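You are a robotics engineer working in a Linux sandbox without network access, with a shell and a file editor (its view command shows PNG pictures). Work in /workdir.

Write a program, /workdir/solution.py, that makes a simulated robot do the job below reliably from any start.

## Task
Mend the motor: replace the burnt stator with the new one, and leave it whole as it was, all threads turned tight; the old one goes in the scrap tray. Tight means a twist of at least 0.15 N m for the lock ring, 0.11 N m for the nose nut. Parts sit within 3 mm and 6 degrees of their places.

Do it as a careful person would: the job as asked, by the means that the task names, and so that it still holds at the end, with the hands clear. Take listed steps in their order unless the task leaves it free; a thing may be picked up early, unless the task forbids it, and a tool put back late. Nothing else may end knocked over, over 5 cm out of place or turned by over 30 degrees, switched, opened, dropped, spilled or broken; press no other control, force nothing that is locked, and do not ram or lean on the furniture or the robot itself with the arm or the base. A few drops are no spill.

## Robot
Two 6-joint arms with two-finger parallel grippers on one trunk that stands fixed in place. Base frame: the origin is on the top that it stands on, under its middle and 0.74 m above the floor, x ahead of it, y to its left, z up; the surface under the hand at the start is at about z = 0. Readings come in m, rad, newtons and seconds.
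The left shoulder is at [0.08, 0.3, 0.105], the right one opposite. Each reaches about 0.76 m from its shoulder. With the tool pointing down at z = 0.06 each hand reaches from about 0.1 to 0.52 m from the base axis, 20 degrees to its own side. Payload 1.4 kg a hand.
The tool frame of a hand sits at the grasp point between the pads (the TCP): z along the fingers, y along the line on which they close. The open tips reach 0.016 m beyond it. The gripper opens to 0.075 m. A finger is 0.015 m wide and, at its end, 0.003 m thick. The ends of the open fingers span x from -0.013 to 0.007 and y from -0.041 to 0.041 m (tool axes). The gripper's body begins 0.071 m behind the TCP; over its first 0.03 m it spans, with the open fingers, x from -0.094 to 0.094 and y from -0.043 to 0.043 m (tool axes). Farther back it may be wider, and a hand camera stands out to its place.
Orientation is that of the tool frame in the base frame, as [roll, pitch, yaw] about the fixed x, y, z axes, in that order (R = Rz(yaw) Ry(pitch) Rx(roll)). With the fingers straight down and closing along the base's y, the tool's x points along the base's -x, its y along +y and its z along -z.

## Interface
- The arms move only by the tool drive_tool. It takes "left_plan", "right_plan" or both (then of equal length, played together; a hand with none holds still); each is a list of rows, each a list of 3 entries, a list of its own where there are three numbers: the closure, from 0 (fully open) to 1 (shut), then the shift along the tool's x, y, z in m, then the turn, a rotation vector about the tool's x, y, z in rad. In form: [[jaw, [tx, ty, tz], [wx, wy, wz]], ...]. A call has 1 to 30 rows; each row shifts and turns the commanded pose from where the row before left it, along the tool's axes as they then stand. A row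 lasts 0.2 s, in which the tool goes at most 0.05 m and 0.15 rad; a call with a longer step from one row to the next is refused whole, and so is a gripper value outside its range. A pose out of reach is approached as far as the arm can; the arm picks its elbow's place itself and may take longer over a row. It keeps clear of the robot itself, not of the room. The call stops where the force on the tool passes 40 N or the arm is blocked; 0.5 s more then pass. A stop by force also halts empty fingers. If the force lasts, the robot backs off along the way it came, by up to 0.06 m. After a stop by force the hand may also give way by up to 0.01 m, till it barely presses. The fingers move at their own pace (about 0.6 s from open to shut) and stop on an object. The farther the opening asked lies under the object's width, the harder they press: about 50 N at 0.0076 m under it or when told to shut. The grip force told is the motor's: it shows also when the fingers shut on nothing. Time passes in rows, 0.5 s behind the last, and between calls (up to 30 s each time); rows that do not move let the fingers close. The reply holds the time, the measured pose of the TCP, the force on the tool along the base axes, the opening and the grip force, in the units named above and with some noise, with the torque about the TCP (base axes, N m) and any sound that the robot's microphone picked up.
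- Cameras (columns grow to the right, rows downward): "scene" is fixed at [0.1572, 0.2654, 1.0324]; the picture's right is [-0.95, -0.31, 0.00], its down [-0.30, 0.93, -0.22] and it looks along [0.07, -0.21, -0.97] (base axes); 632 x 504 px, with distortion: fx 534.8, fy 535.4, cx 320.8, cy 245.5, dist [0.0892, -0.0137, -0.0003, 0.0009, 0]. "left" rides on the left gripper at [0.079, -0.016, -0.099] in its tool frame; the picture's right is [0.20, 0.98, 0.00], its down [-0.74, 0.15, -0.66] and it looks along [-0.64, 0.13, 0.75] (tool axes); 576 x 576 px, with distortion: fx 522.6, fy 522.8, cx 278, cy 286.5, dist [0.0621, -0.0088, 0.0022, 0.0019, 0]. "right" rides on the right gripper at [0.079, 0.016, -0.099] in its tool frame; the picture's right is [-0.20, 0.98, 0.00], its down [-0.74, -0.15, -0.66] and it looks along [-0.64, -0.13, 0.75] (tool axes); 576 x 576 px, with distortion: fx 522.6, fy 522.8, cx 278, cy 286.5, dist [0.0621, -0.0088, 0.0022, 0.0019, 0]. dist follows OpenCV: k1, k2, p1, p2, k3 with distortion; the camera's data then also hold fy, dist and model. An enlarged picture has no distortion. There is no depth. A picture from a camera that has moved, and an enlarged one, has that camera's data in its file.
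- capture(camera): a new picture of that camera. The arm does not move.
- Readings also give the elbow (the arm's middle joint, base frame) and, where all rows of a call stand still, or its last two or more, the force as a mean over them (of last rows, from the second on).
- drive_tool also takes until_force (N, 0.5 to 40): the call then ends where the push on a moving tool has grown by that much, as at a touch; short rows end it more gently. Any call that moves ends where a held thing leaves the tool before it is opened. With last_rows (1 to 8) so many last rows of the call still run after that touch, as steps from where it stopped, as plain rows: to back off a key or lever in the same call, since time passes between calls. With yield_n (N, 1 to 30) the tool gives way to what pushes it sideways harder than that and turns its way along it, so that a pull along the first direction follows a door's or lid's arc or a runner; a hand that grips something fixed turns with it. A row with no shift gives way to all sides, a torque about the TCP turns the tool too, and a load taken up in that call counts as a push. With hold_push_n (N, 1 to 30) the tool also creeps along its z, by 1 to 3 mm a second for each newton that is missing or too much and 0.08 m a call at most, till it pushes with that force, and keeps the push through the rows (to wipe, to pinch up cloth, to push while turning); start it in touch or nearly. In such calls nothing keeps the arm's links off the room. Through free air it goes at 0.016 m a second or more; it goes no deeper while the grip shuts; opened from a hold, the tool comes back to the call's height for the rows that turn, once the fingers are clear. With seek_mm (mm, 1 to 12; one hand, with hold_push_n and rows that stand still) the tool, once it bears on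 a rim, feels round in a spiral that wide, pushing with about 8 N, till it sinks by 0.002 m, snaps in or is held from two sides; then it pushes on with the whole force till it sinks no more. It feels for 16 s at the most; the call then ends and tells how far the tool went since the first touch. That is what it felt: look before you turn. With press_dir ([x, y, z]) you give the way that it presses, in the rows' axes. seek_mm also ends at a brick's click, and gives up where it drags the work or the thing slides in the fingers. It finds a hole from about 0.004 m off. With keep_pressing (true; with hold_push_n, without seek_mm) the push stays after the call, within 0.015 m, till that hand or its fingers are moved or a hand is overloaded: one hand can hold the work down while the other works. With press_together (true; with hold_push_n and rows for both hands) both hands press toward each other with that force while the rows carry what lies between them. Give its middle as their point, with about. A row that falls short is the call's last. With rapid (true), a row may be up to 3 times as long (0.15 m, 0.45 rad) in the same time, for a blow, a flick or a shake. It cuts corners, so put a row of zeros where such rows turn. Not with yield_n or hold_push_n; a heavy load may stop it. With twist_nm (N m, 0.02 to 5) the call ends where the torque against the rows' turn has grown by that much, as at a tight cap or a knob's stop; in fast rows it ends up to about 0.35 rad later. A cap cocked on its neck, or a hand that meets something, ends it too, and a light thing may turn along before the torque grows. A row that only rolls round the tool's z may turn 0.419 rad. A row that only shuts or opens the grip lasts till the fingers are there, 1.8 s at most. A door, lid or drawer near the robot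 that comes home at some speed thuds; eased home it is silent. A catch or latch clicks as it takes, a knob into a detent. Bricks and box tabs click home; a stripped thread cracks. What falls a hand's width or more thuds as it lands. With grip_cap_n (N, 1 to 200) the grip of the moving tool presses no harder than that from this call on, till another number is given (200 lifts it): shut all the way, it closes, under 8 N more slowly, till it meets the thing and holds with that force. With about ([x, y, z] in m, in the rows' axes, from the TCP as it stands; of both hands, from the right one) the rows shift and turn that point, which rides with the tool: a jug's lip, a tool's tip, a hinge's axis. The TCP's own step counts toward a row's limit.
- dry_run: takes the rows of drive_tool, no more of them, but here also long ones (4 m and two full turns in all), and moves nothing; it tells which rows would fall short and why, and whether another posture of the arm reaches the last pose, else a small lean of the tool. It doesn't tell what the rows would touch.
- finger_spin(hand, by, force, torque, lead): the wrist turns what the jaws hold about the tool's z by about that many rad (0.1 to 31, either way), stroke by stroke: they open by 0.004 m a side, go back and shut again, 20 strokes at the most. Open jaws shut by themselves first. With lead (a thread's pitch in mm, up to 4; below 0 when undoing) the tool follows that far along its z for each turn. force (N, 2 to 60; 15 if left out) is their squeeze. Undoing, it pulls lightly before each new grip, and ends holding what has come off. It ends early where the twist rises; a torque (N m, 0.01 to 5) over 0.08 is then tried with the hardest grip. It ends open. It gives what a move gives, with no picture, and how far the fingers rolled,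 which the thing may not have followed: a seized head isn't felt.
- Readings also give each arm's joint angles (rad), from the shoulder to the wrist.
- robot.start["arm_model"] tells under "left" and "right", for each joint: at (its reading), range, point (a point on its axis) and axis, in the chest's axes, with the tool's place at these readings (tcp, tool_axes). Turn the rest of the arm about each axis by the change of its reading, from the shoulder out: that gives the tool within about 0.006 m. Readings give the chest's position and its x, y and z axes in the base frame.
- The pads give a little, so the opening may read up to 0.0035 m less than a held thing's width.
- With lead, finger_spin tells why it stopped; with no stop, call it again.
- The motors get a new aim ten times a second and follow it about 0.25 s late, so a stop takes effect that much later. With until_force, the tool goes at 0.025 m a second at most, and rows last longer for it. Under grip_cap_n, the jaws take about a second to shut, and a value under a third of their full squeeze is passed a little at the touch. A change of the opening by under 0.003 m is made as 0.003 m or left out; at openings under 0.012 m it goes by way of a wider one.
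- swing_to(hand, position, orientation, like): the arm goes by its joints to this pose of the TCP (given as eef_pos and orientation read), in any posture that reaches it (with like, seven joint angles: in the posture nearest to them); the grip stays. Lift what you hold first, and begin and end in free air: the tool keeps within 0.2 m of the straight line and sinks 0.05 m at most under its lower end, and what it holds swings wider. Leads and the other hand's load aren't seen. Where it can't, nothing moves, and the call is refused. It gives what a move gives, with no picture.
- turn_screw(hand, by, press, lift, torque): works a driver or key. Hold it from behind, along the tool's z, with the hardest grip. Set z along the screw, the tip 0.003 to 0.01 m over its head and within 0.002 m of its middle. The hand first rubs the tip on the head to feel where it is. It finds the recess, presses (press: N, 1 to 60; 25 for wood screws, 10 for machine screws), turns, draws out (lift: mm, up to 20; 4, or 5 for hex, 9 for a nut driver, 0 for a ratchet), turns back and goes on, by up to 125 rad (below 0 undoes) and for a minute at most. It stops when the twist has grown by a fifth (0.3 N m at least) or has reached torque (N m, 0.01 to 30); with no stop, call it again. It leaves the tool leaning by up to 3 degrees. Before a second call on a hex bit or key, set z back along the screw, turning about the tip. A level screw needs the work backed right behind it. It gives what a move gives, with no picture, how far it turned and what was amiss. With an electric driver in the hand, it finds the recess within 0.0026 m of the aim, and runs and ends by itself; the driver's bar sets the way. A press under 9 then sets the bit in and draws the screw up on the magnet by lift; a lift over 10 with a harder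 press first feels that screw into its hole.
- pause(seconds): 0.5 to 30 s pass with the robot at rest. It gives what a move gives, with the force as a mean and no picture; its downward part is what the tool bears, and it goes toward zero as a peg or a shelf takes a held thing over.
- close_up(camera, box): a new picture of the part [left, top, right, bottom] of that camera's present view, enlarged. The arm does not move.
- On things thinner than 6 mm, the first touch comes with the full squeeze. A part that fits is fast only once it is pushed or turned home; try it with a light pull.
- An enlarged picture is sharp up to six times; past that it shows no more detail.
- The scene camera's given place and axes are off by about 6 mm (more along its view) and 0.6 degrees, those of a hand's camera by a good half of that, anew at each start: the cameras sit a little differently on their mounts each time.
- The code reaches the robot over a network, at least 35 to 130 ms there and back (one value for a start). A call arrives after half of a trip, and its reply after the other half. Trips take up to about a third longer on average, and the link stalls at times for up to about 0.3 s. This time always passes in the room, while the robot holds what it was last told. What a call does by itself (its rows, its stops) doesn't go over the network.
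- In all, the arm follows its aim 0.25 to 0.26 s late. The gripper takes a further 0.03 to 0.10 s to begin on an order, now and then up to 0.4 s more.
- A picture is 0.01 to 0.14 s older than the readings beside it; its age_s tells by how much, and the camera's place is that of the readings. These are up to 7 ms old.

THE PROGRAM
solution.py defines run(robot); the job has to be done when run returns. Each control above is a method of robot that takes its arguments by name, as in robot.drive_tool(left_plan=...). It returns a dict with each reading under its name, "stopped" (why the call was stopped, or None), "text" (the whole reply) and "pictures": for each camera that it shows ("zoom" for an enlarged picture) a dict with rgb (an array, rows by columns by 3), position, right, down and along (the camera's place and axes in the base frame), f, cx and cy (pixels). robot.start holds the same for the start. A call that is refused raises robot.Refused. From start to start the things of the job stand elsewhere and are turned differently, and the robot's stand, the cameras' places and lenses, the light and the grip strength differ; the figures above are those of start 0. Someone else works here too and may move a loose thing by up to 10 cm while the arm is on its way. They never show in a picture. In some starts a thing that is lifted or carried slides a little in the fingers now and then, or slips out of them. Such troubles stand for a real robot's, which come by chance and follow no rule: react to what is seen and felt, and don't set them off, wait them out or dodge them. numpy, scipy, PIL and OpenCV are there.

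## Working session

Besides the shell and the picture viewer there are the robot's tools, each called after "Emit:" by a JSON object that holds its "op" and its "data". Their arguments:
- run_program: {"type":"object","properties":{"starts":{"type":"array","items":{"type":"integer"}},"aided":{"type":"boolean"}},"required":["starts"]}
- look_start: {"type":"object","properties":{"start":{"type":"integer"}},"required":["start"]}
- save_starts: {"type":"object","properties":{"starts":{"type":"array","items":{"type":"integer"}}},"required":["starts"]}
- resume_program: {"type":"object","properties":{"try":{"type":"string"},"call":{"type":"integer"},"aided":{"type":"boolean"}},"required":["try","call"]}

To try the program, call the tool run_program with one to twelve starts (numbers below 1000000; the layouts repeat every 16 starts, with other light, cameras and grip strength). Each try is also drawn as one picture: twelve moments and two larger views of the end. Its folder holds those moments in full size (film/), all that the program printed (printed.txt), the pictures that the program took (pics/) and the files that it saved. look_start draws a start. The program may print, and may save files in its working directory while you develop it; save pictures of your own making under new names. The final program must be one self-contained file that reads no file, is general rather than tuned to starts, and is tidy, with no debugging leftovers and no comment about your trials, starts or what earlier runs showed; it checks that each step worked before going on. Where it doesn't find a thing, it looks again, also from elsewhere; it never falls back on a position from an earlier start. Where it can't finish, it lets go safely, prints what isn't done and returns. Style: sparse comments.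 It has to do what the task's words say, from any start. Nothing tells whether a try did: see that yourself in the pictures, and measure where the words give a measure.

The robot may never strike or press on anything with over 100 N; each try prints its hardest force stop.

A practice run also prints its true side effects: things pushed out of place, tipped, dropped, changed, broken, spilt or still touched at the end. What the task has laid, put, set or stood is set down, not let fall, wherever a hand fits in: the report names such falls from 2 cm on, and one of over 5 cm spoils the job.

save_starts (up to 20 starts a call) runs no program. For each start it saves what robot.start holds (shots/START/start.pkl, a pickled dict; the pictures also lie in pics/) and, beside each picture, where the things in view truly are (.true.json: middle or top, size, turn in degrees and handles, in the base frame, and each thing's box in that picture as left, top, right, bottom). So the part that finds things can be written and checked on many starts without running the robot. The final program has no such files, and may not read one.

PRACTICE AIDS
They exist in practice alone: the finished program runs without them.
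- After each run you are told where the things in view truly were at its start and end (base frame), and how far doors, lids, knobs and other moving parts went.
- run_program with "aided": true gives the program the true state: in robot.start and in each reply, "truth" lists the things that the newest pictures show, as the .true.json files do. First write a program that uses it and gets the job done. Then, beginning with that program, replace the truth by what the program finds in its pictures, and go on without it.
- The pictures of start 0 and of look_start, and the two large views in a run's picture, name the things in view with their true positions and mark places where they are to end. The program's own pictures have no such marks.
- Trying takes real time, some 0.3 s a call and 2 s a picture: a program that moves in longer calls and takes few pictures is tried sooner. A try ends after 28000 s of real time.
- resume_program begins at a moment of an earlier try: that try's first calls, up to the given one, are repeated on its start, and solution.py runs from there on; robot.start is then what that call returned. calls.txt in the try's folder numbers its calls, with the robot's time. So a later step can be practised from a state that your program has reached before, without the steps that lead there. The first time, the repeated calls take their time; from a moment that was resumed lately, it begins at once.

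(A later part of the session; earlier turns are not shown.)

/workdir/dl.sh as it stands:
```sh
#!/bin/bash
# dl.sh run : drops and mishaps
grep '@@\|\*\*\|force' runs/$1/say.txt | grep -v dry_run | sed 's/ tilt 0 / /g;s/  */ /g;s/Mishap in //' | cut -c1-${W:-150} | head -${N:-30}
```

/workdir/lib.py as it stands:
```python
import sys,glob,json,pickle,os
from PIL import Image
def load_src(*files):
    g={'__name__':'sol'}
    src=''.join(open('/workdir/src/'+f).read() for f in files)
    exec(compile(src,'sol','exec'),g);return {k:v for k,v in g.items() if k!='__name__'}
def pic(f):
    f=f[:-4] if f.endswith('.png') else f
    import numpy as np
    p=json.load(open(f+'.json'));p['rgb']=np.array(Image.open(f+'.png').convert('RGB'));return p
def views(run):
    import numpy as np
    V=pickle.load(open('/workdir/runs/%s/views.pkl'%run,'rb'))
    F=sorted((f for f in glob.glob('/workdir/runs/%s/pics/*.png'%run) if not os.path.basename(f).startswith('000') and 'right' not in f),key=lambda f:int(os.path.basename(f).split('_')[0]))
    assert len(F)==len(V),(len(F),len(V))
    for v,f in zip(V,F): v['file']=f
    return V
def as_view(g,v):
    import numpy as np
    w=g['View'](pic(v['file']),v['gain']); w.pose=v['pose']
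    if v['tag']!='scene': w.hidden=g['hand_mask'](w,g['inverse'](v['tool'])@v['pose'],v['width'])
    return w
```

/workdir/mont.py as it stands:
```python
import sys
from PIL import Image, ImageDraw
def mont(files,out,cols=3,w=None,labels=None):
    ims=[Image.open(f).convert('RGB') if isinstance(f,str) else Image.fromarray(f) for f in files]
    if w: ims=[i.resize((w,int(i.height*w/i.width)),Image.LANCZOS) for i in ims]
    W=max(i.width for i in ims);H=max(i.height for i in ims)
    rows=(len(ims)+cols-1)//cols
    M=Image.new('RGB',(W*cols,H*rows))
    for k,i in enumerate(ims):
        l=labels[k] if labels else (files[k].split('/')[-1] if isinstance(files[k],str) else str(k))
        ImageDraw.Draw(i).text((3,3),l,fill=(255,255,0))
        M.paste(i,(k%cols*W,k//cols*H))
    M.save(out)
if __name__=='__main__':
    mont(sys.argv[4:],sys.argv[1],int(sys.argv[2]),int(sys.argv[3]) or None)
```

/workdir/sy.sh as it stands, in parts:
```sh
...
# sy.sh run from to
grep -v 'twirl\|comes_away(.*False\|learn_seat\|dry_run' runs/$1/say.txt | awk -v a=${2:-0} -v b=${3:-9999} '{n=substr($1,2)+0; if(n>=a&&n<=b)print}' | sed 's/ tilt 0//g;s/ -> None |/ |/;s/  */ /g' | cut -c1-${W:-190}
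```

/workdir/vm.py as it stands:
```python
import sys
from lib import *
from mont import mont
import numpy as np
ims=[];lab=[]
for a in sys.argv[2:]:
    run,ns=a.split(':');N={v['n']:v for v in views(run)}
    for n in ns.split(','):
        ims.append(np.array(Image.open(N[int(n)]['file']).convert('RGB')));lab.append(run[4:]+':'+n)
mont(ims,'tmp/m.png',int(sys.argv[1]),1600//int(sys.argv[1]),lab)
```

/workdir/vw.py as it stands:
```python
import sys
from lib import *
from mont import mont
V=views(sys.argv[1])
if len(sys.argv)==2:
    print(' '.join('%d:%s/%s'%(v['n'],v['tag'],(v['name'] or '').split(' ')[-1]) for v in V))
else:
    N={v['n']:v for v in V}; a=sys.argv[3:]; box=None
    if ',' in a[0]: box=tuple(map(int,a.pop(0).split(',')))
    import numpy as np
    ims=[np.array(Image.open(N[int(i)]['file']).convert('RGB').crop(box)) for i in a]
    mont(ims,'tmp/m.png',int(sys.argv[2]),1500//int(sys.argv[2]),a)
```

```bash
cd /workdir; awk '{n=substr($1,2)+0; if(n>=381&&n<=500)print}' runs/028_start48/say.txt | grep -v dry_run | sed 's/ tilt 0//g;s/ -> None |/ |/;s/  */ /g' | cut -c1-200; echo; awk '{n=substr($1,2)+0; if(n>=440&&n<=582)print}' runs/028_start55/say.txt | grep -v dry_run | sed 's/ tilt 0//g;s/ -> None |/ |/;s/  */ /g' | cut -c1-200
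```

```text
#381 t509 level_on_shaft(stator .) -> 0.02119 {[0.326, 0.099] z0.022 yaw 161.0 n381}
#381 t509 put_on(ring)
#381 t509 fetch(ring)
#381 t509 pick(ring .)
#385 t515 sight(ring . [203.3 439.1] 0.02) -> T[203.3 439.7 -2.5] tilt 1 yaw -85 {[0.208, 0.446] z0.0 yaw 159.0 tilt 180 n385}
#387 t516 sight(ring . [203.3 439.6] 0.02) -> T[203.5 439. -2.7] tilt 1 yaw -85 {[0.208, 0.446] z0.0 yaw 159.0 tilt 180 n387}
#388 t516 sharpen(ring T[203.5 439. -2.7] tilt 1 yaw -85 .) -> (0.8899 T[203.5 439.1 -2.4] tilt 1 yaw -85) 
#393 t523 shut(ring T[203.5 439.1 -2.4] tilt 1 yaw -85 35) | tcp[-121.9 344.5 14.9] r-1.75 l0.00 w25.8 foot[-122.1 344.9 -2.4] hold[ 0.5 0. 17.3] 0.9 tw-0.01 
#394 t524 park(ring)
#396 t527 @@ DROP lock ring | tcp[-48.7 307.7 69.5] r-1.56 l0.01 w25.8 foot[-48.6 308. 52.2] hold[ 0.5 0. 17.3] 0.9 tw-0.01
#397 t528 ** Mishap in park(ring): the part slipped out of the fingers | tcp[-48.6 306.7 67.9] r-1.56 l0.01 w74.9 tw0.00
#397 t528 recover(ring)
#398 t530 search(ring [277.2 400.9])
#401 t534 sight(ring . [277.2 400.9] 0.12 0.68) -> T[274.4 403. -0.9] yaw 0 {[0.28, 0.408] z0.0 yaw 152.0 tilt 180 n401}
#402 t534 sharpen(ring T[274.4 403. -0.9] yaw 0 .) -> (0.8433 T[275.2 403.6 -2.6] tilt 1 yaw 0) 
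#402 t534 put_on(ring)
#402 t534 fetch(ring)
#402 t534 pick(ring .)
#405 t538 sight(ring . [274.4 403. ] 0.02) -> T[277.6 402.9 -3.2] yaw 0 {[0.28, 0.408] z0.0 yaw 152.0 tilt 180 n405}
#407 t539 sight(ring . [277.6 402.9] 0.02) -> T[276.6 401.9 -3.3] tilt 1 yaw 0 {[0.28, 0.408] z0.0 yaw 152.0 tilt 180 n407}
#408 t539 sharpen(ring T[276.6 401.9 -3.3] tilt 1 yaw 0 .) -> (0.9292 T[276. 402.1 -2.6] tilt 1 yaw 0) 
#413 t544 shut(ring T[276. 402.1 -2.6] tilt 1 yaw 0 35) | tcp[-49.6 306.5 14.8] r-1.16 l-0.00 w27.0 foot[-50.4 307.2 -2.6] hold[ 1.1 0. 17.4] 0.7 tw0.01 
#414 t545 offer(ring)
#416 t552 plate True [ 0.5 -0.6 1.4 -0. -0.1 0.1] [325.5 94.2 45. ]
#417 t552 sharpen(ring T[325.6 98.2 98.6] tilt 1 yaw 116 . . 4 .) -> (0.9429 T[325.3 97.2 99.9] tilt 1 yaw 116) 
#417 t552 measure() | tcp[ 0.2 2.3 117. ] r1.95 l0.01 w27.0 foot[-0.2 2.9 99.9] hold[-0.2 0.7 17. ] 0.8 tw-0.02 
#421 t555 sharpen(ring T[324.5 94.9 54.2] tilt 1 yaw 116 . . 4 .) -> (0.9543 T[324.3 94.2 55.3] tilt 1 yaw 116) 
#421 t555 measure() | tcp[-1.3 -1.2 72.3] r1.96 l0.01 w27.0 foot[-1.4 -0.2 55.3] hold[-0.7 0.5 17.1] 0.8 tw-0.03 
#425 t560 press(0.03975) | tcp[ 0.5 -1.2 57.8] r1.94 l0.01 w26.6 foot[ 0.3 -0.3 40.7] hold[-0.7 0.5 17.1] 0.8 tw0.03 
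#425 t560 screw_on(ring)
#426 t566 twirl(-1.95 -0.004) -> False | tcp[ 0.7 0.2 53.3] r-1.94 l0.01 w26.6 foot[ 0.4 -0.8 36.2] hold[-0.7 0.5 17.1] 0.8 tw0.03 
#427 t567 comes_away(0.03623) -> True | tcp[-0.1 0.4 58.9] r-1.95 l0.01 w26.6 foot[-0.5 -0.5 41.9] hold[-0.7 0.5 17.1] 0.8 tw0.03 
#427 t567 ** Mishap in screw_on(ring): the thread of the lock ring did not catch | tcp[-0.1 0.4 58.9] r-1.95 l0.01 w26.6 foot[-0.5 -0.5 41.9] hold[-0.7 0.5 17.1] 0.8 tw0.03
#427 t567 park(ring)
#430 t572 still_bare(. ring T[278.1 400.1 0. ] yaw -46) -> True 
#437 t577 sight(ring . [278.4 400.6] 0.02) -> T[276. 402.6 -2.9] yaw -46 {[0.281, 0.409] z0.0 yaw 105.0 tilt 180 n437}
#437 t577 set_down(ring T[277.6 401. 17.1] tilt 1 yaw 93 0.04794) | tcp[-46.7 308.3 40.2] r-1.97 l0.00 w47.9 tw0.03 
#437 t577 put_on(ring)
#437 t577 fetch(ring)
#437 t577 pick(ring .)
#440 t579 sight(ring . [276.1 402.6] 0.02) -> T[276.4 402.4 -2.6] tilt 1 yaw -46 {[0.281, 0.409] z0.0 yaw 105.0 tilt 180 n440}
#442 t580 sight(ring . [276.4 402.4] 0.02) -> T[277.3 402.9 -2.8] tilt 1 yaw -46 {[0.281, 0.409] z0.0 yaw 105.0 tilt 180 n442}
#443 t580 sharpen(ring T[277.3 402.9 -2.8] tilt 1 yaw -46 .) -> (0.8568 T[276.8 402.8 -2.5] tilt 1 yaw -46) 
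#448 t585 shut(ring T[276.8 402.8 -2.5] tilt 1 yaw -46 35) | tcp[-48.8 307. 14.7] r-1.94 l-0.00 w26.6 foot[-49. 308.4 -2.5] hold[ 1.4 0. 17.2] 0.6 tw-0.03 
#449 t586 offer(ring)
#452 t595 plate True [ 0.5 -0.6 1. -0. -0.1 0.1] [325.6 94.4 45.1]
#453 t595 sharpen(ring T[326.6 97.1 101.3] tilt 3 yaw 115 . . 4 .) -> (0.9249 T[326.5 96.5 102.1] tilt 2 yaw 115) 
#453 t595 measure() | tcp[ 1.4 2.1 119. ] r1.95 l0.01 w25.8 foot[ 0.9 2.1 102.1] hold[ 0.5 0.6 16.9] -1.6 tw-0.03 
#457 t598 sharpen(ring T[325.9 94. 56.4] tilt 1 yaw 114 . . 4 .) -> (0.8786 T[325.9 94. 56.8] tilt 1 yaw 114) 
#457 t598 measure() | tcp[ 1.2 0.5 73.4] r1.95 l-0.02 w25.8 foot[ 0.5 -0.4 56.8] hold[ 0.7 0.6 16.6] -1.6 tw0.02 
#462 t604 press(0.03975) | tcp[ 0.6 1.1 53.1] r1.95 l-0.04 w25.8 foot[-0.3 0. 36.5] hold[ 0.7 0.6 16.6] -1.6 tw0.01 
#462 t604 screw_on(ring)
#463 t610 twirl(-1.95 -0.004) -> False | tcp[-0.6 -1.5 53.1] r-1.94 l-0.03 w25.8 foot[ 0.9 -1.5 36.5] hold[ 0.7 0.6 16.6] -1.6 tw0.06 
#464 t611 comes_away(0.03654) -> True | tcp[-1.8 -0.8 60.3] r-1.94 l-0.03 w25.8 foot[-0.5 -0.7 43.7] hold[ 0.7 0.6 16.6] -1.6 tw0.02 
#464 t611 ** Mishap in screw_on(ring): the thread of the lock ring did not catch | tcp[-1.8 -0.8 60.3] r-1.94 l-0.03 w25.8 foot[-0.5 -0.7 43.7] hold[ 0.7 0.6 16.6] -1.6 tw0.02
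#464 t611 put_on(ring)
#464 t611 offer(ring)
#468 t619 sharpen(ring T[325.5 94.3 95.4] tilt 1 yaw 114 . . 4 .) -> (0.9306 T[325.3 94.2 95.7] yaw 114) 
#468 t619 measure() | tcp[ 0.9 0.9 112.6] r1.95 l-0.02 w25.8 foot[-0.2 -0.3 95.7] hold[ 1.1 0.7 16.9] -1.6 tw-0.02 
#472 t623 sharpen(ring T[325.9 95.3 57.4] tilt 1 yaw 114 . . 4 .) -> (0.9123 T[325.8 95.2 57.8] tilt 1 yaw 114) 
#472 t623 measure() | tcp[ 1.2 1.6 74.5] r1.94 l-0.02 w25.8 foot[ 0.5 0.7 57.8] hold[ 0.7 0.6 16.7] -1.5 tw-0.02 
#476 t628 press(0.03975) | tcp[ 0.6 0.3 54.7] r1.95 l-0.03 w25.8 foot[-0.3 -0.7 38. ] hold[ 0.7 0.6 16.7] -1.5 tw0.02 
#476 t628 screw_on(ring)
#477 t634 twirl(-1.95 -0.004) -> False | tcp[-0.3 -1.2 53.2] r-1.93 l-0.03 w25.8 foot[ 1.1 -1.1 36.5] hold[ 0.7 0.6 16.7] -1.5 tw0.05 
#478 t635 comes_away(0.03653) -> True | tcp[-1.4 -1. 58.7] r-1.94 l-0.03 w25.8 foot[-0.2 -0.8 42. ] hold[ 0.7 0.6 16.7] -1.5 tw0.02 
#478 t635 ** Mishap in screw_on(ring): the thread of the lock ring did not catch | tcp[-1.4 -1. 58.7] r-1.94 l-0.03 w25.8 foot[-0.2 -0.8 42. ] hold[ 0.7 0.6 16.7] -1.5 tw0.02
#478 t635 park(ring)
#481 t640 still_bare(. ring T[278.1 400.1 0.1] yaw -47) -> True 
#488 t645 sight(ring . [278.5 401.2] 0.02) -> T[276.7 402.1 -2.7] yaw -47 {[0.28, 0.408] z0.0 yaw 93.0 tilt 179 n485}
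#488 t645 set_down(ring T[277.6 399. 16.7] tilt 2 yaw 93 0.04794) | tcp[-43.5 306.2 41.4] r-1.95 l-0.04 w47.9 tw-0.07 
#488 t645 put_on(ring)
#488 t645 fetch(ring)
#488 t645 pick(ring .)
#491 t647 sight(ring . [276.7 402. ] 0.02) -> T[276.4 402.5 -2.4] tilt 1 yaw -47 {[0.28, 0.408] z0.0 yaw 93.0 tilt 179 n485}
#493 t648 sight(ring . [276.5 402.5] 0.02) -> T[277.5 403.1 -2.9] tilt 1 yaw -47 {[0.28, 0.408] z0.0 yaw 93.0 tilt 179 n485}
#494 t648 sharpen(ring T[277.5 403.1 -2.9] tilt 1 yaw -47 .) -> (0.8659 T[277.1 402.5 -2.3] tilt 1 yaw -47) 
#499 t655 shut(ring T[277.1 402.5 -2.3] tilt 1 yaw -47 35) | tcp[-48.6 306.2 15.1] r-1.94 l0.00 w25.8 foot[-48.7 308. -2.3] hold[ 1.9 0. 17.4] 0.8 tw0.01 
#500 t656 offer(ring)

#440 t572 sight(stator . [473.1 -33.6] 0.02) -> T[472.7 -35.4 2.3] yaw 0 {[0.433, -0.046] z0.0 yaw 9.0 n326}
#442 t573 sight(stator . [472.7 -35.4] 0.02) -> T[473.5 -35.7 0.8] yaw 0 {[0.433, -0.046] z0.0 yaw 9.0 n326}
#443 t573 sharpen(stator T[473.5 -35.7 0.8] yaw 0 .) -> (0.646 T[473.1 -35.3 1.6] yaw 0) 
#448 t579 shut(stator T[473.1 -35.3 1.6] yaw 0 35) | tcp[ 21.3 -121.4 20.3] r0.20 l0.30 w40.5 foot[ 22.1 -121.8 1.6] hold[ 4.7 0. 18.1] 17.3 tw-0.02 
#449 t580 offer(stator)
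#452 t582 sharpen(stator T[447.3 89.1 88.1] tilt 1 yaw -1 . . 4 .) -> (0.6769 T[447. 89.4 88.4] tilt 1 yaw -1) 
#452 t582 measure() | tcp[ -3.5 2.9 107. ] r-0.00 l0.29 w40.5 foot[-3.7 3.4 88.4] hold[ 5.7 0.3 17.7] 17.6 tw0.04 
#456 t586 sharpen(stator T[449.3 87.5 54.8] tilt 1 yaw -1 . . 4 .) -> (0.6564 T[450. 87.2 54.3] yaw -1) 
#456 t586 measure() | tcp[-0.8 1.6 73.7] r-0.00 l0.30 w40.5 foot[-0.8 1.3 54.3] hold[ 5.5 -0.3 18.7] 17.0 tw0.00 
#462 t595 feel_round(0.0025) | tcp[ 1.7 0.3 63.3] r-0.00 l0.31 w40.5 foot[ 1.9 -0.1 43.8] hold[ 5.5 -0.3 18.7] 17.0 tw0.05 
#464 t599 feel_round(0.004) | tcp[ 1.7 -0. 63.4] r-0.00 l0.31 w40.5 foot[ 1.9 -0.4 43.9] hold[ 5.5 -0.3 18.7] 17.0 tw-0.02 
#466 t605 feel_round(0.0055) | tcp[ 1.6 -1. 63.3] r0.00 l0.31 w40.5 foot[ 1.8 -1.3 43.9] hold[ 5.5 -0.3 18.7] 17.0 tw0.00 
#467 t606 ** Mishap in press(0.022): the new stator does not go down the shaft | tcp[ 1.7 -0.9 63.2] r0.00 l0.31 w40.5 foot[ 1.9 -1.2 43.7] hold[ 5.5 -0.3 18.7] 17.0 tw-0.03
#467 t606 park(stator)
#470 t610 still_bare(. stator T[416.1 353.9 0. ] yaw 36) -> True 
#477 t617 sight(stator . [414.6 353.5] 0.02) -> T[415.2 353.7 -1.7] yaw 36 {[0.433, -0.046] z0.0 yaw 9.0 n326}
#477 t617 set_down(stator T[415.8 354.2 19.4] tilt 17 yaw -171 0.0612) | tcp[-49. 265.9 49.7] r-0.00 l0.29 w61.6 tw0.02 
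#477 t617 put_on(stator)
#477 t617 fetch(stator)
#477 t617 pick(stator .)
#480 t620 sight(stator . [415.2 353.7] 0.02) -> T[414.4 353.6 -1. ] tilt 1 yaw 36 {[0.433, -0.046] z0.0 yaw 9.0 n326}
#482 t621 sight(stator . [414.4 353.5] 0.02) -> T[414.8 353.2 -1.3] tilt 1 yaw 36 {[0.433, -0.046] z0.0 yaw 9.0 n326}
#483 t621 sharpen(stator T[414.8 353.2 -1.3] tilt 1 yaw 36 .) -> (0.6281 T[414.5 353.3 -0.8] tilt 1 yaw 36) 
#488 t627 shut(stator T[414.5 353.3 -0.8] tilt 1 yaw 36 35) | tcp[-36.2 267.8 16.8] r0.00 l0.15 w40.5 foot[-36.4 267.8 -0.8] hold[ 2.8 0. 17.4] 8.7 tw0.03 
#489 t628 offer(stator)
#492 t631 sharpen(stator T[450.8 88. 95.1] yaw -1 . . 4 .) -> (0.6593 T[450. 88.2 96.1] yaw -1) 
#492 t631 measure() | tcp[ -0.6 2.2 114.3] r0.00 l0.15 w40.5 foot[-0.7 2.3 96.1] hold[ 2.8 0.1 17.9] 8.4 tw-0.03 
#496 t635 sharpen(stator T[450.1 87.2 51.7] tilt 1 yaw -1 . . 4 .) -> (0.6079 T[450.2 87.1 51.7] tilt 1 yaw -1) 
#496 t635 measure() | tcp[-0.4 0.8 69.8] r0.00 l0.14 w40.5 foot[-0.5 1.2 51.7] hold[ 2.8 0.3 17.9] 8.3 tw0.02 
#502 t643 press(0.022) | tcp[-1. -0.8 40.1] r0.00 l0.15 w40.5 foot[-0.9 -0.5 22. ] hold[ 2.8 0.3 17.9] 8.3 tw-0.03 
#506 t646 level_on_shaft(stator .) -> 0.02089 {[0.433, -0.046] z0.0 yaw 9.0 n326}
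#506 t646 put_on(ring)
#506 t646 fetch(ring)
#506 t646 pick(ring .)
#510 t652 sight(ring . [209.8 110.9] 0.02) -> T[210. 111.7 -1. ] yaw -24 {[0.209, 0.113] z0.0 yaw 47.0 tilt 180 n326}
#512 t653 sight(ring . [210. 111.7] 0.02) -> T[210. 111.5 -1. ] yaw -24 {[0.209, 0.113] z0.0 yaw 47.0 tilt 180 n326}
#513 t653 sharpen(ring T[210. 111.5 -1. ] yaw -24 .) -> (0.8991 T[210. 111.6 -0.7] yaw -24) 
#518 t659 shut(ring T[210. 111.6 -0.7] yaw -24 35) | tcp[-241.3 25.9 17.6] r-0.00 l0.15 w26.6 foot[-241. 25.5 -0.7] hold[ 2.1 0. 18.2] 8.2 tw-0.01 
#519 t660 offer(ring)
#522 t664 sharpen(ring T[449.6 84.2 100.8] tilt 2 yaw 42 . . 4 .) -> (0.9454 T[448.1 83.6 102.6] tilt 1 yaw 42) 
#522 t664 measure() | tcp[ -3.5 -2.8 120.7] r0.75 l0.15 w26.6 foot[ -2.9 -2.5 102.6] hold[ 2. 0.3 18. ] 8.1 tw0.02 
#526 t668 sharpen(ring T[450.6 86.4 51.8] tilt 1 yaw 42 . . 4 .) -> (0.954 T[449.7 86.2 52.7] yaw 42) 
#526 t668 measure() | tcp[-1.3 -0.3 71.6] r0.75 l0.14 w26.6 foot[-1.2 0.1 52.7] hold[ 2.5 0.4 18.7] 8.3 tw-0.04 
#530 t673 press(0.03975) | tcp[-0.6 -0.1 53.7] r0.75 l0.14 w26.6 foot[-0.6 0.3 34.8] hold[ 2.5 0.4 18.7] 8.3 tw0.01 
#530 t673 screw_on(ring)
#531 t677 twirl(-1.95 -0.004) -> False | tcp[-0.1 0.8 53.8] r-1.94 l0.14 w26.6 foot[ 0.1 0.3 34.9] hold[ 2.5 0.4 18.7] 8.3 tw0.06 
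#532 t679 comes_away(0.03486) -> True | tcp[-0.8 0.5 63.7] r-1.94 l0.14 w26.6 foot[-0.6 0.1 44.8] hold[ 2.5 0.4 18.7] 8.3 tw0.03 
#532 t679 ** Mishap in screw_on(ring): the thread of the lock ring did not catch | tcp[-0.8 0.5 63.7] r-1.94 l0.14 w26.6 foot[-0.6 0.1 44.8] hold[ 2.5 0.4 18.7] 8.3 tw0.03
#532 t679 put_on(ring)
#532 t679 offer(ring)
#535 t685 sharpen(ring T[449.5 81.8 98.7] tilt 2 yaw 41 . . 4 .) -> (0.9231 T[448.3 81.4 99.9] tilt 1 yaw 41) 
#535 t685 measure() | tcp[ -3.1 -4.7 118.5] r0.75 l0.15 w26.6 foot[-2.8 -4.8 99.9] hold[ 2.5 0. 18.4] 8.2 tw-0.04 
#539 t688 sharpen(ring T[451.3 87.3 51.6] tilt 1 yaw 42 . . 4 .) -> (0.94 T[449.9 87.7 52.1] tilt 1 yaw 42) 
#539 t688 measure() | tcp[-0.7 0.6 70.9] r0.75 l0.14 w26.6 foot[-1. 1.6 52.1] hold[ 2.7 0.8 18.6] 8.3 tw-0.01 
#544 t694 press(0.03975) | tcp[-0.4 -0.4 54.7] r0.75 l0.15 w26.6 foot[-0.5 0.4 35.9] hold[ 2.7 0.8 18.6] 8.3 tw0.02 
#544 t694 screw_on(ring)
#545 t699 twirl(-1.95 -0.004) -> False | tcp[-1.5 0.3 54.2] r-1.94 l0.14 w26.6 foot[-0.8 -0.4 35.4] hold[ 2.7 0.8 18.6] 8.3 tw0.06 
#546 t700 comes_away(0.03539) -> True | tcp[-1.9 0.7 64.4] r-1.95 l0.14 w26.6 foot[-1.3 0.1 45.6] hold[ 2.7 0.8 18.6] 8.3 tw0.01 
#546 t700 ** Mishap in screw_on(ring): the thread of the lock ring did not catch | tcp[-1.9 0.7 64.4] r-1.95 l0.14 w26.6 foot[-1.3 0.1 45.6] hold[ 2.7 0.8 18.6] 8.3 tw0.01
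#546 t700 park(ring)
#549 t704 still_bare(. ring T[209.3 112.1 0.1] yaw -136) -> True 
#556 t710 sight(ring . [209.7 110.4] 0.02) -> T[209.8 110.9 -1.1] yaw -135 {[0.209, 0.113] z0.0 yaw -64.0 tilt 180 n556}
#556 t710 set_down(ring T[209.1 112.9 18.8] tilt 8 yaw 17 0.04794) | tcp[-242.1 32.8 43.8] r-1.96 l0.14 w47.7 tw0.01 
#556 t710 put_on(ring)
#556 t710 fetch(ring)
#556 t710 pick(ring .)
#559 t712 sight(ring . [209.8 110.9] 0.02) -> T[209.9 111. -1.1] yaw -135 {[0.209, 0.113] z0.0 yaw -64.0 tilt 180 n559}
#561 t713 sight(ring . [209.9 111. ] 0.02) -> T[210. 110.1 -0.9] yaw -135 {[0.209, 0.113] z0.0 yaw -64.0 tilt 180 n561}
#562 t713 sharpen(ring T[210. 110.1 -0.9] yaw -135 .) -> (0.8816 T[209.9 110.1 -0.7] yaw -135) 
#567 t720 shut(ring T[209.9 110.1 -0.7] yaw -135 35) | tcp[-241.3 22.8 17.6] r-1.95 l0.15 w26.4 foot[-240.8 23. -0.7] hold[ 3.3 0. 18. ] 8.5 tw0.01 
#568 t721 offer(ring)
#572 t729 sharpen(ring T[450.9 83.7 98.8] tilt 1 yaw 51 . . 4 .) -> (0.9514 T[449.9 83.3 99.9] yaw 51) 
#572 t729 measure() | tcp[ -1.5 -2.9 118.6] r0.90 l0.15 w26.4 foot[-1.1 -2.9 99.9] hold[ 2.5 0. 18.6] 8.4 tw-0.05 
#576 t733 sharpen(ring T[452.9 86.9 52.3] tilt 1 yaw 51 . . 4 .) -> (0.9312 T[451.7 86.3 53.5] tilt 1 yaw 51) 
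#576 t733 measure() | tcp[ 0.7 0.3 72.2] r0.90 l0.15 w26.4 foot[ 0.8 0.1 53.5] hold[ 2.7 -0.2 18.5] 8.4 tw0.04 
#580 t738 press(0.03975) | tcp[-1.6 -0.2 54.9] r0.90 l0.15 w26.4 foot[-1.5 -0.4 36.2] hold[ 2.7 -0.2 18.5] 8.4 tw0.02 
#580 t738 screw_on(ring)
#581 t743 twirl(-1.95 -0.004) -> False | tcp[-0.4 0.5 53.8] r-1.93 l0.14 w26.4 foot[-0.5 0.6 35.1] hold[ 2.7 -0.2 18.5] 8.4 tw0.04 
#582 t745 comes_away(0.03512) -> True | tcp[-0.7 0.2 62.7] r-1.94 l0.15 w26.4 foot[-0.9 0.4 44.1] hold[ 2.7 -0.2 18.5] 8.4 tw0.06 
#582 t745 ** Mishap in screw_on(ring): the thread of the lock ring did not catch | tcp[-0.7 0.2 62.7] r-1.94 l0.15 w26.4 foot[-0.9 0.4 44.1] hold[ 2.7 -0.2 18.5] 8.4 tw0.06
#582 t745 put_on(ring)
#582 t745 offer(ring)
```

```bash
cd /workdir; awk '/put_on\(ring/,/put_on\(spacer/' runs/024_start16/say.txt | grep -v dry_run | sed 's/ tilt 0//g;s/ -> None |/ |/;s/  */ /g' | cut -c1-200 | head -24; ls runs/028_start48 runs/028_start48/film
```

```text
#321 t428 put_on(ring)
#321 t428 fetch(ring)
#321 t428 pick(ring .)
#326 t438 sight(ring . [278.9 398.7] 0.02) -> T[279.1 398.6 -4.1] yaw 0 {[0.281, 0.406] z0.0 yaw -39.0 n326}
#328 t440 sight(ring . [279.1 398.6] 0.02) -> T[278.8 398.5 -3.4] yaw 0 {[0.281, 0.406] z0.0 yaw -39.0 n328}
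#329 t440 sharpen(ring T[278.8 398.5 -3.4] yaw 0 .) -> (0.8478 T[278.5 398.6 -3.5] tilt 1 yaw 0) 
#334 t445 shut(ring T[278.5 398.6 -3.5] tilt 1 yaw 0 35) | tcp[-48.1 305.2 13.4] r1.95 l0.00 w25.9 foot[-47.3 304.4 -3.5] hold[ 1.1 0. 17. ] -0.6 tw0.00 
#335 t446 offer(ring)
#337 t450 plate True [ 0.6 -0.2 1.1 0. -0. 0. ] [325.2 93.8 45.7]
#338 t450 sharpen(ring T[326.5 96.5 98.1] tilt 1 yaw -62 . . 4 .) -> (0.8767 T[326.4 95.8 99.2] tilt 1 yaw -62) 
#338 t450 measure() | tcp[ 2.8 3.5 116.2] r1.94 l-0.01 w25.9 foot[ 1.3 2. 99.2] hold[ 1.7 1.2 17. ] -0.8 tw0.03 
#342 t453 sharpen(ring T[324.3 93.9 57.1] tilt 1 yaw -62 . . 4 .) -> (0.8823 T[324.3 93.6 57.8] yaw -62) 
#342 t453 measure() | tcp[ 0.5 1.3 75.1] r1.94 l-0.01 w25.9 foot[-1. -0.3 57.8] hold[ 1.7 1.1 17.3] -0.8 tw-0.01 
#346 t458 press(0.03975) | tcp[ 1.2 1. 55.4] r1.95 l-0.02 w25.9 foot[-0.4 -0.6 38.1] hold[ 1.7 1.1 17.3] -0.8 tw-0.01 
#346 t458 screw_on(ring)
#347 t466 twirl(-1.95 -0.004) -> False | tcp[-1.1 0.5 54.3] r-1.93 l-0.03 w25.9 foot[ 1.3 0.5 37.1] hold[ 1.7 1.1 17.3] -0.8 tw0.07 
#349 t468 comes_away(0.0371) -> False | tcp[-1.7 -0.2 54.9] r-1.95 l-0.03 w25.9 foot[ 0.8 -0.2 37.6] hold[ 1.7 1.1 17.3] -0.8 tw-0.01 
#356 t477 shut(ring T[325. 94. 39.] yaw 74 35) | tcp[ 1.1 0.1 59.1] r1.95 l0.00 w26.4 foot[ 1.2 -0.4 39. ] hold[ 0.4 0. 20.1] 0.0 tw-0.05 
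#357 t483 twirl(-1.95 -0.002) -> False | tcp[ 0.4 1.5 58.3] r-1.95 l-0.01 w25.9 foot[ 1.1 1.6 38.2] hold[ 0.4 0. 20.1] 0.0 tw0.08 
#361 t489 plate True [ 0.8 0.1 0.9 0. -0.1 0.1] [324.8 94. 45.8]
#364 t492 shut(ring T[324.8 94. 38.2] yaw 74 35) | tcp[ 1.8 1.1 58.1] r1.95 l-0.00 w26.4 foot[ 1.6 -0.5 38.2] hold[ 1.5 0. 19.9] -0.1 tw-0.05 
#365 t498 twirl(-1.95 -0.002) -> False | tcp[-0.3 0.3 56.9] r-1.94 l-0.02 w25.9 foot[ 1.3 1.2 37. ] hold[ 1.5 0. 19.9] -0.1 tw0.05 
#372 t507 shut(ring T[324.6 94. 37.4] yaw 74 35) | tcp[ 0.9 0.3 57.3] r1.94 l-0.00 w26.4 foot[ 1. -0.3 37.4] hold[ 0.5 0. 19.9] -0.0 tw-0.03 
#373 t514 twirl(-1.95 -0.002) -> False | tcp[-0.3 0.8 56.2] r-1.94 l-0.01 w25.9 foot[ 0.4 1.1 36.3] hold[ 0.5 0. 19.9] -0.0 tw0.00 
runs/028_start48:
calls.txt
ck.pkl
film
film.png
log.pkl
pics
printed.txt
say.txt
solution.py
views.pkl

runs/028_start48/film:
00_0s.png
01_30s.png
02_55s.png
03_104s.png
04_153s.png
05_193s.png
06_278s.png
07_344s.png
08_489s.png
09_670s.png
10_747s.png
11_832s.png
```

```bash
cd /workdir; python3 vm.py 4 028_start48:388,408,421 028_start55:513 024_start16:329,338,342 024_start33:$(python3 vw.py 024_start33 | tr ' ' '\n' | grep zoom_.*ring | sed -n 1p | cut -d: -f1)
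```

```text
(no output)
```

View /workdir/tmp/m.png

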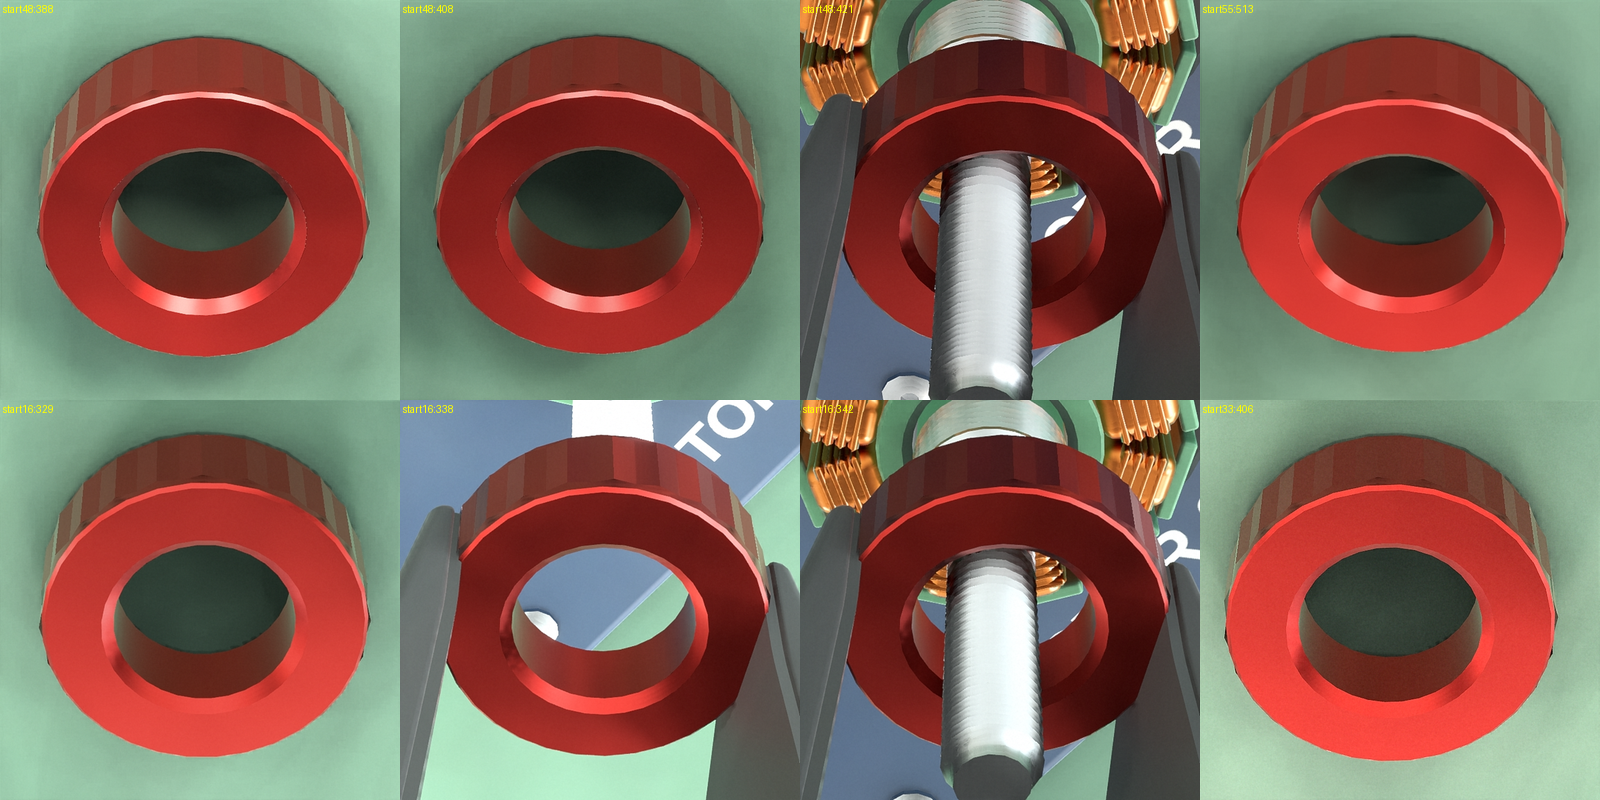

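```bash
cd /workdir; for r in 51 57 45; do echo == $r; N=16 W=130 ./dl.sh 028_start$r; done; grep 'sight(bell' runs/028_start51/say.txt | sed 's/  */ /g' | cut -c1-170 | head -12
```

```text
== 51
#167 t233 @@ DROP propeller | tcp[ 40.3 41.5 135.6] r1.60 l0.00 w22.9 foot[ 40. 41.1 117.9] hold[ 0.5 0. 17.7] -0.1 tw-0.04
#168 t235 ** park(propeller): the part slipped out of the fingers | tcp[ 40.2 41.3 135.4] r1.60 l0.00 w75.1 tw-0.01
#208 t282 @@ DROP rotor bell | tcp[ 23.6 280.7 109. ] r0.00 l-0.00 w52.5 foot[ 23.7 280.8 83.8] hold[-0.2 0. 25.2] -0.4 tw0.04
#209 t283 ** park(bell): the part slipped out of the fingers | tcp[ 23.2 280.7 108.9] r-0.00 l-0.00 w74.7 tw0.01
#312 t442 @@ DROP burnt stator tilt 0.00 | tcp[-23.6 -58. 132.6] r0.01 l0.10 w40.7 foot[-22.5 -59.2 114. ] hold[ 0.2 0. 18.7] -0.1
#313 t443 ** scrap(stator): the part slipped out of the fingers | tcp[-22.8 -59. 134.4] r0.01 l0.10 w74.7 tw-0.02
#391 t513 @@ DROP lock ring tilt 0.00 | tcp[ 15.6 219.5 133.8] r1.95 l-0.01 w26.3 foot[ 15. 220.1 116.2] hold[-1. 0. 17.5] -1.5 tw
#392 t515 ** offer(ring): the part slipped out of the fingers | tcp[ 15.4 219.3 133.8] r1.95 l-0.01 w74.7 tw-0.01
#509 t663 @@ DROP brass spacer | tcp[ 14. 222.9 48.3] r-0.01 l-0.02 w14.8 foot[ 12.9 222.7 30.9] hold[ 0.8 0. 17.4] 0.6 tw-0.04
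#510 t665 ** offer(spacer): the part slipped out of the fingers | tcp[ 14. 223.5 48.3] r-0.01 l-0.02 w75.1 tw0.00
#556 t708 @@ DROP rotor bell | tcp[ 1.4 -1.3 123.2] r0.02 l0.01 w53.3 foot[ 1.1 -1.3 97.8] hold[ 0.5 0. 25.4] 0.2 tw-0.05
#557 t709 ** offer(bell): the part slipped out of the fingers | tcp[ 1.7 -1. 122.7] r0.02 l0.01 w75.1 tw-0.02
#595 t751 ** press(0.023): the rotor bell does not go down the shaft | tcp[ 0.8 -2.3 81.8] r0.01 l0.01 w52.2 foot[-0.2 -1. 54.1] h
#635 t797 ** press(0.023): the rotor bell does not go down the shaft | tcp[-1.1 -0.7 77.7] r0.01 l0.01 w52.5 foot[ 0.3 -0.1 54.2] 
#653 t821 ** press(0.023): the rotor bell does not go down the shaft | tcp[-0.8 -1. 78. ] r0.00 l0.00 w52.5 foot[-0.1 -0.1 54. ] h
#693 t865 ** press(0.023): the rotor bell does not go down the shaft | tcp[-0.4 -1.5 78.6] r-0.00 l0.01 w52.5 foot[ 0.2 -0.4 53.8]
== 57
#184 t260 ** take_off(bell): the part slipped out of the fingers | tcp[ 1.2 -0.1 125.5] r-0.01 l-0.01 w5.9 tw-0.02
#216 t295 @@ DROP brass spacer | tcp[-16.7 284.1 95.3] r-0.01 l-0.00 w14.6 foot[-16.8 284.1 77.9] hold[-0. 0. 17.4] -0.5 tw-0.02
#217 t296 ** park(spacer): the part slipped out of the fingers | tcp[-17.3 284.3 94.2] r-0.01 l-0.01 w75.0 tw-0.02
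#225 t304 ** pick(spacer .): the brass spacer is not where it was | tcp[ 18. 259.1 67.1] r1.38 l0.00 w36.1 tw-0.03
#232 t316 ** pick(spacer .): out of reach | tcp[ -1.6 293.3 131.1] r-1.69 l0.64 w36.1 tw0.05
#309 t391 ** shut(spacer T[252.7 102.9 24.2] tilt 81 yaw 35 35): the fingers missed the brass spacer | tcp[-33.5 -31.2 35.4] r-0.0
#321 t401 ** pick(spacer .): the brass spacer is not where it was | tcp[-82.9 3. 76.8] r0.25 l0.83 w36.4 tw-0.09
#443 t560 @@ DROP lock ring tilt 0.00 | tcp[ -2.9 58.3 136.4] r1.93 l0.00 w26.3 foot[ -3. 56.9 118. ] hold[ 1.4 0. 18.4] -0.1 tw0.
#444 t562 ** park(ring): the part slipped out of the fingers | tcp[ -3.7 58.4 136.1] r1.93 l0.00 w75.0 tw-0.03
#503 t623 @@ DROP new stator tilt 0.00 | tcp[ 83.2 -0.4 130.3] r-0.29 l-0.00 w40.6 foot[ 82.4 0.4 112.9] hold[ 1.1 0. 17.3] -0.1 t
#504 t624 ** offer(stator): the part slipped out of the fingers | tcp[ 83.5 -0.7 130.1] r-0.29 l-0.00 w74.8 tw-0.02
#552 t675 @@ DROP lock ring tilt 0.00 | tcp[ -2.4 16. 133.6] r1.82 l0.01 w25.8 foot[ -2.8 14.8 116.2] hold[ 1.5 0. 17.3] 1.1 tw-0.
#553 t676 ** offer(ring): the part slipped out of the fingers | tcp[ -2.4 15.9 133.2] r1.82 l0.02 w75.0 tw-0.02
#674 t866 ** fetch(spacer): the brass spacer lies out of reach | tcp[ 0.9 -0. 67.4] r0.03 l-0.01 w35.6 tw0.00
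#742 t924 ** pick(spacer .): the brass spacer is not where it was | tcp[-70.5 5. 75.2] r0.01 l0.75 w35.6 tw0.00
#752 t934 ** pick(spacer .): the brass spacer is not where it was | tcp[-33.7 -21.7 52.7] r-0.20 l-0.00 w35.6 tw-0.02
== 45
#129 t191 @@ DROP nose nut tilt 0.00 | tcp[ 64.9 -50.5 136.1] r1.95 l-0.00 w20.8 foot[ 64.9 -51.6 115.5] hold[ 1.1 0. 20.6] 0.0 tw
#130 t193 ** park(nut): the part slipped out of the fingers | tcp[ 65.2 -50.7 136.1] r1.95 l-0.00 w75.0 tw0.00
#145 t207 @@ DROP propeller washer tilt 0.00 | tcp[ 24. -91. 137.] r0.01 l0.00 w22.0 foot[ 22.3 -89.9 117.4] hold[ 2.1 0. 19.6] 0.
#146 t208 ** park(washer): the part slipped out of the fingers | tcp[ 24.7 -91.7 137. ] r0.01 l0.00 w75.0 tw-0.02
#180 t245 @@ DROP rotor bell tilt 0.00 | tcp[ 5.3 91.7 135.6] r0.00 l-0.01 w53.2 foot[ 3.9 91.9 110.6] hold[ 1.1 0. 25. ] -0.3 tw0
#181 t246 ** park(bell): the part slipped out of the fingers | tcp[ 4.6 92.2 136. ] r0.00 l-0.01 w75.0 tw0.07
#253 t350 @@ DROP lock ring tilt 0.00 | tcp[ 68.3 96.5 136.3] r1.94 l0.00 w26.4 foot[ 68.7 95.3 117. ] hold[ 1.4 0. 19.3] -0.1 tw-
#254 t351 ** park(ring): the part slipped out of the fingers | tcp[ 68.5 96.9 136.4] r1.94 l0.00 w75.0 tw0.03
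#295 t391 ** offer(stator): the part slipped out of the fingers | tcp[-89.5 31.4 134.4] r0.39 l-0.01 w6.4 tw-0.05
#416 t542 ** pick(spacer .): the brass spacer is not where it was | tcp[-92.2 -82.1 65.8] r0.03 l0.01 w35.6 tw-0.01
#459 t579 ** pick(bell .): out of reach | tcp[-76.4 178.3 122.2] r0.24 l0.74 w73.8 tw0.02
#494 t620 ** press(0.023): the rotor bell does not go down the shaft | tcp[-0.5 0. 77.7] r-0.00 l0.01 w52.4 foot[ 0.2 0.4 53.6] ho
#533 t667 ** press(0.023): the rotor bell does not go down the shaft | tcp[ 1.5 -1.3 84.1] r-0.00 l-0.06 w52.2 foot[ 0.2 -0.3 53.8
#551 t691 ** press(0.023): the rotor bell does not go down the shaft | tcp[ 1.9 -2.1 84.6] r0.00 l-0.07 w52.2 foot[ 0.8 -0.4 53.7]
#583 t724 ** offer(bell): the rotor bell needs another grip | tcp[-17.8 285.5 87.8] r1.34 l-0.66 w74.4 tw0.07
#618 t774 ** press(0.023): the rotor bell does not go down the shaft | tcp[-1. 0.3 79.7] r0.00 l-0.01 w52.8 foot[ 0.5 0.2 54. ] ho
#213 t285 sight(bell . [315.4 417.4] 0.12 0.68) -> None {[0.236, 0.36] z0.0 yaw -51.0 tilt 180 n213}
#217 t295 sight(bell . [ 64.1 -217.9] 0.12 0.68) -> None {[0.236, 0.36] z0.0 yaw -51.0 tilt 180 n217}
#220 t305 sight(bell . [218.1 478.1] 0.12 0.68) -> None {[0.236, 0.36] z0.0 yaw -51.0 tilt 180 n220}
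#223 t311 sight(bell . [264.1 398.1] 0.12 0.68) -> T[237. 363.9 -4. ] tilt 0 yaw 0 {[0.236, 0.36] z0.0 yaw -51.0 tilt 180 n223}
#546 t696 sight(bell . [237. 363.9] 0.02) -> T[236.6 365.4 -2.4] tilt 1 yaw -0 {[0.236, 0.36] z0.0 yaw -51.0 tilt 180 n546}
#548 t698 sight(bell . [236.5 365.1] 0.02) -> T[236.1 364. -1.5] tilt 1 yaw 0 {[0.236, 0.36] z0.0 yaw -51.0 tilt 180 n548}
#565 t713 sight(bell . [293.6 135.1] 0.12 0.68) -> T[413.4 88.1 -0.8] tilt 0 yaw 0 {[0.409, 0.082] z0.0 yaw -85.0 tilt 180 n565}
#569 t717 sight(bell . [413.3 88.2] 0.02) -> T[411. 84.5 0.8] tilt 0 yaw -0 {[0.409, 0.082] z0.0 yaw -85.0 tilt 180 n569}
#571 t719 sight(bell . [411.1 84.5] 0.02) -> T[411.2 83.5 0.3] tilt 0 yaw 0 {[0.409, 0.082] z0.0 yaw -85.0 tilt 180 n571}
#605 t761 sight(bell . [314.8 416.8] 0.02) -> T[314.2 416.8 -2. ] tilt 0 yaw 0 {[0.314, 0.412] z0.0 yaw -29.0 tilt 180 n605}
#608 t763 sight(bell . [314.2 416.7] 0.02) -> T[313.9 417.1 -1.3] tilt 0 yaw 0 {[0.314, 0.412] z0.0 yaw -29.0 tilt 180 n608}
#610 t764 sight(bell . [313.9 417.1] 0.02) -> T[314. 416.3 -1.4] tilt 0 yaw 0 {[0.314, 0.412] z0.0 yaw -29.0 tilt 180 n610}
```

```bash
cd /workdir; grep 'sight(bell' runs/028_start45/say.txt | sed 's/  */ /g' | cut -c1-150 | head -24; python3 vm.py 4 028_start51:213,223,224,548,549,565,572 024_start16:$(python3 vw.py 024_start16 | tr ' ' '\n' | grep zoom_.*bell | sed -n 1p | cut -d: -f1)
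```

```text
#185 t247 sight(bell . [296.3 297.3] 0.12 0.68) -> T[252.1 415.6 36.5] tilt 0 yaw 60 {[0.252, 0.415] z0.0 yaw 163.0 tilt 180 n185}
#463 t582 sight(bell . [252.1 415.6] 0.12 0.68) -> T[250.8 419.5 -1.7] tilt 0 yaw -0 {[0.252, 0.415] z0.0 yaw 163.0 tilt 180 n463}
#467 t585 sight(bell . [250.8 419.5] 0.02) -> T[251. 418.9 -0.6] tilt 0 yaw -0 {[0.252, 0.415] z0.0 yaw 163.0 tilt 180 n467}
#469 t587 sight(bell . [251. 418.8] 0.02) -> T[251.1 418.4 -0.9] tilt 0 yaw 0 {[0.252, 0.415] z0.0 yaw 163.0 tilt 180 n469}
#503 t629 sight(bell . [297.9 451.7] 0.02) -> T[297.8 451.8 -0.3] tilt 1 yaw 1 {[0.299, 0.446] z0.0 yaw 161.0 tilt 180 n503}
#506 t631 sight(bell . [297.6 451.6] 0.02) -> T[298.5 451.5 -0.5] tilt 0 yaw -0 {[0.299, 0.446] z0.0 yaw 161.0 tilt 180 n506}
#508 t633 sight(bell . [298.4 451.4] 0.02) -> T[298.3 450.7 -0.1] tilt 1 yaw 0 {[0.299, 0.446] z0.0 yaw 161.0 tilt 180 n508}
#561 t700 sight(bell . [298.2 452.3] 0.02) -> T[298.2 451.6 -0.1] tilt 0 yaw -0 {[0.3, 0.447] z0.0 yaw 161.0 tilt 180 n561}
#564 t702 sight(bell . [298.2 451.4] 0.02) -> T[299.4 452. 35.1] tilt 0 yaw -179 {[0.3, 0.447] z0.0 yaw 161.0 tilt 180 n564}
#566 t705 sight(bell . [299.3 452.1] 0.02) -> T[299.2 451.6 35.3] tilt 1 yaw -179 {[0.3, 0.447] z0.0 yaw 161.0 tilt 180 n566}
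#583 t724 sight(bell . [295.4 453.1] 0.02) -> T[295.2 450.6 0.1] tilt 1 yaw 0 {[0.299, 0.446] z0.0 yaw -116.0 tilt 180 n583}
#587 t730 sight(bell . [295.2 450.6] 0.12 0.68) -> T[298. 452.3 -1.3] tilt 0 yaw 0 {[0.299, 0.446] z0.0 yaw -116.0 tilt 180 n587}
#591 t735 sight(bell . [298. 452.2] 0.02) -> T[297.8 452.2 -0.4] tilt 1 yaw 0 {[0.299, 0.446] z0.0 yaw -116.0 tilt 180 n591}
#593 t737 sight(bell . [297.9 452. ] 0.02) -> T[297.8 452.4 -0.3] tilt 1 yaw 0 {[0.299, 0.446] z0.0 yaw -116.0 tilt 180 n593}
#627 t783 sight(bell . [297.1 452.5] 0.02) -> T[297.9 452. 35.3] tilt 1 yaw 121 {[0.299, 0.447] z0.0 yaw 158.0 tilt 180 n627}
#630 t787 sight(bell . [297.7 452.1] 0.02) -> T[298.7 453.2 35.9] tilt 2 yaw 121 {[0.299, 0.447] z0.0 yaw 158.0 tilt 180 n630}
#632 t788 sight(bell . [298.1 452.9] 0.02) -> T[299. 452. 36.2] tilt 2 yaw 123 {[0.299, 0.447] z0.0 yaw 158.0 tilt 180 n632}
#649 t807 sight(bell . [298.2 448.9] 0.02) -> None {[0.311, 0.438] z-0.009 yaw 37.0 tilt 90 n649}
#653 t813 sight(bell . [309. 434.7] 0.12 0.68) -> None {[0.311, 0.438] z-0.009 yaw 37.0 tilt 90 n653}
#657 t828 sight(bell . [604.1 334. ] 0.12 0.68) -> None {[0.311, 0.438] z-0.009 yaw 37.0 tilt 90 n657}
#660 t833 sight(bell . [ 54.1 -222. ] 0.12 0.68) -> None {[0.311, 0.438] z-0.009 yaw 37.0 tilt 90 n660}
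#663 t840 sight(bell . [148.1 56. ] 0.12 0.68) -> None {[0.311, 0.438] z-0.009 yaw 37.0 tilt 90 n663}
#669 t856 sight(bell . [140.1 620. ] 0.12 0.68) -> None {[0.311, 0.438] z-0.009 yaw 37.0 tilt 90 n669}
#672 t862 sight(bell . [188.1 648. ] 0.12 0.68) -> None {[0.311, 0.438] z-0.009 yaw 37.0 tilt 90 n672}
```

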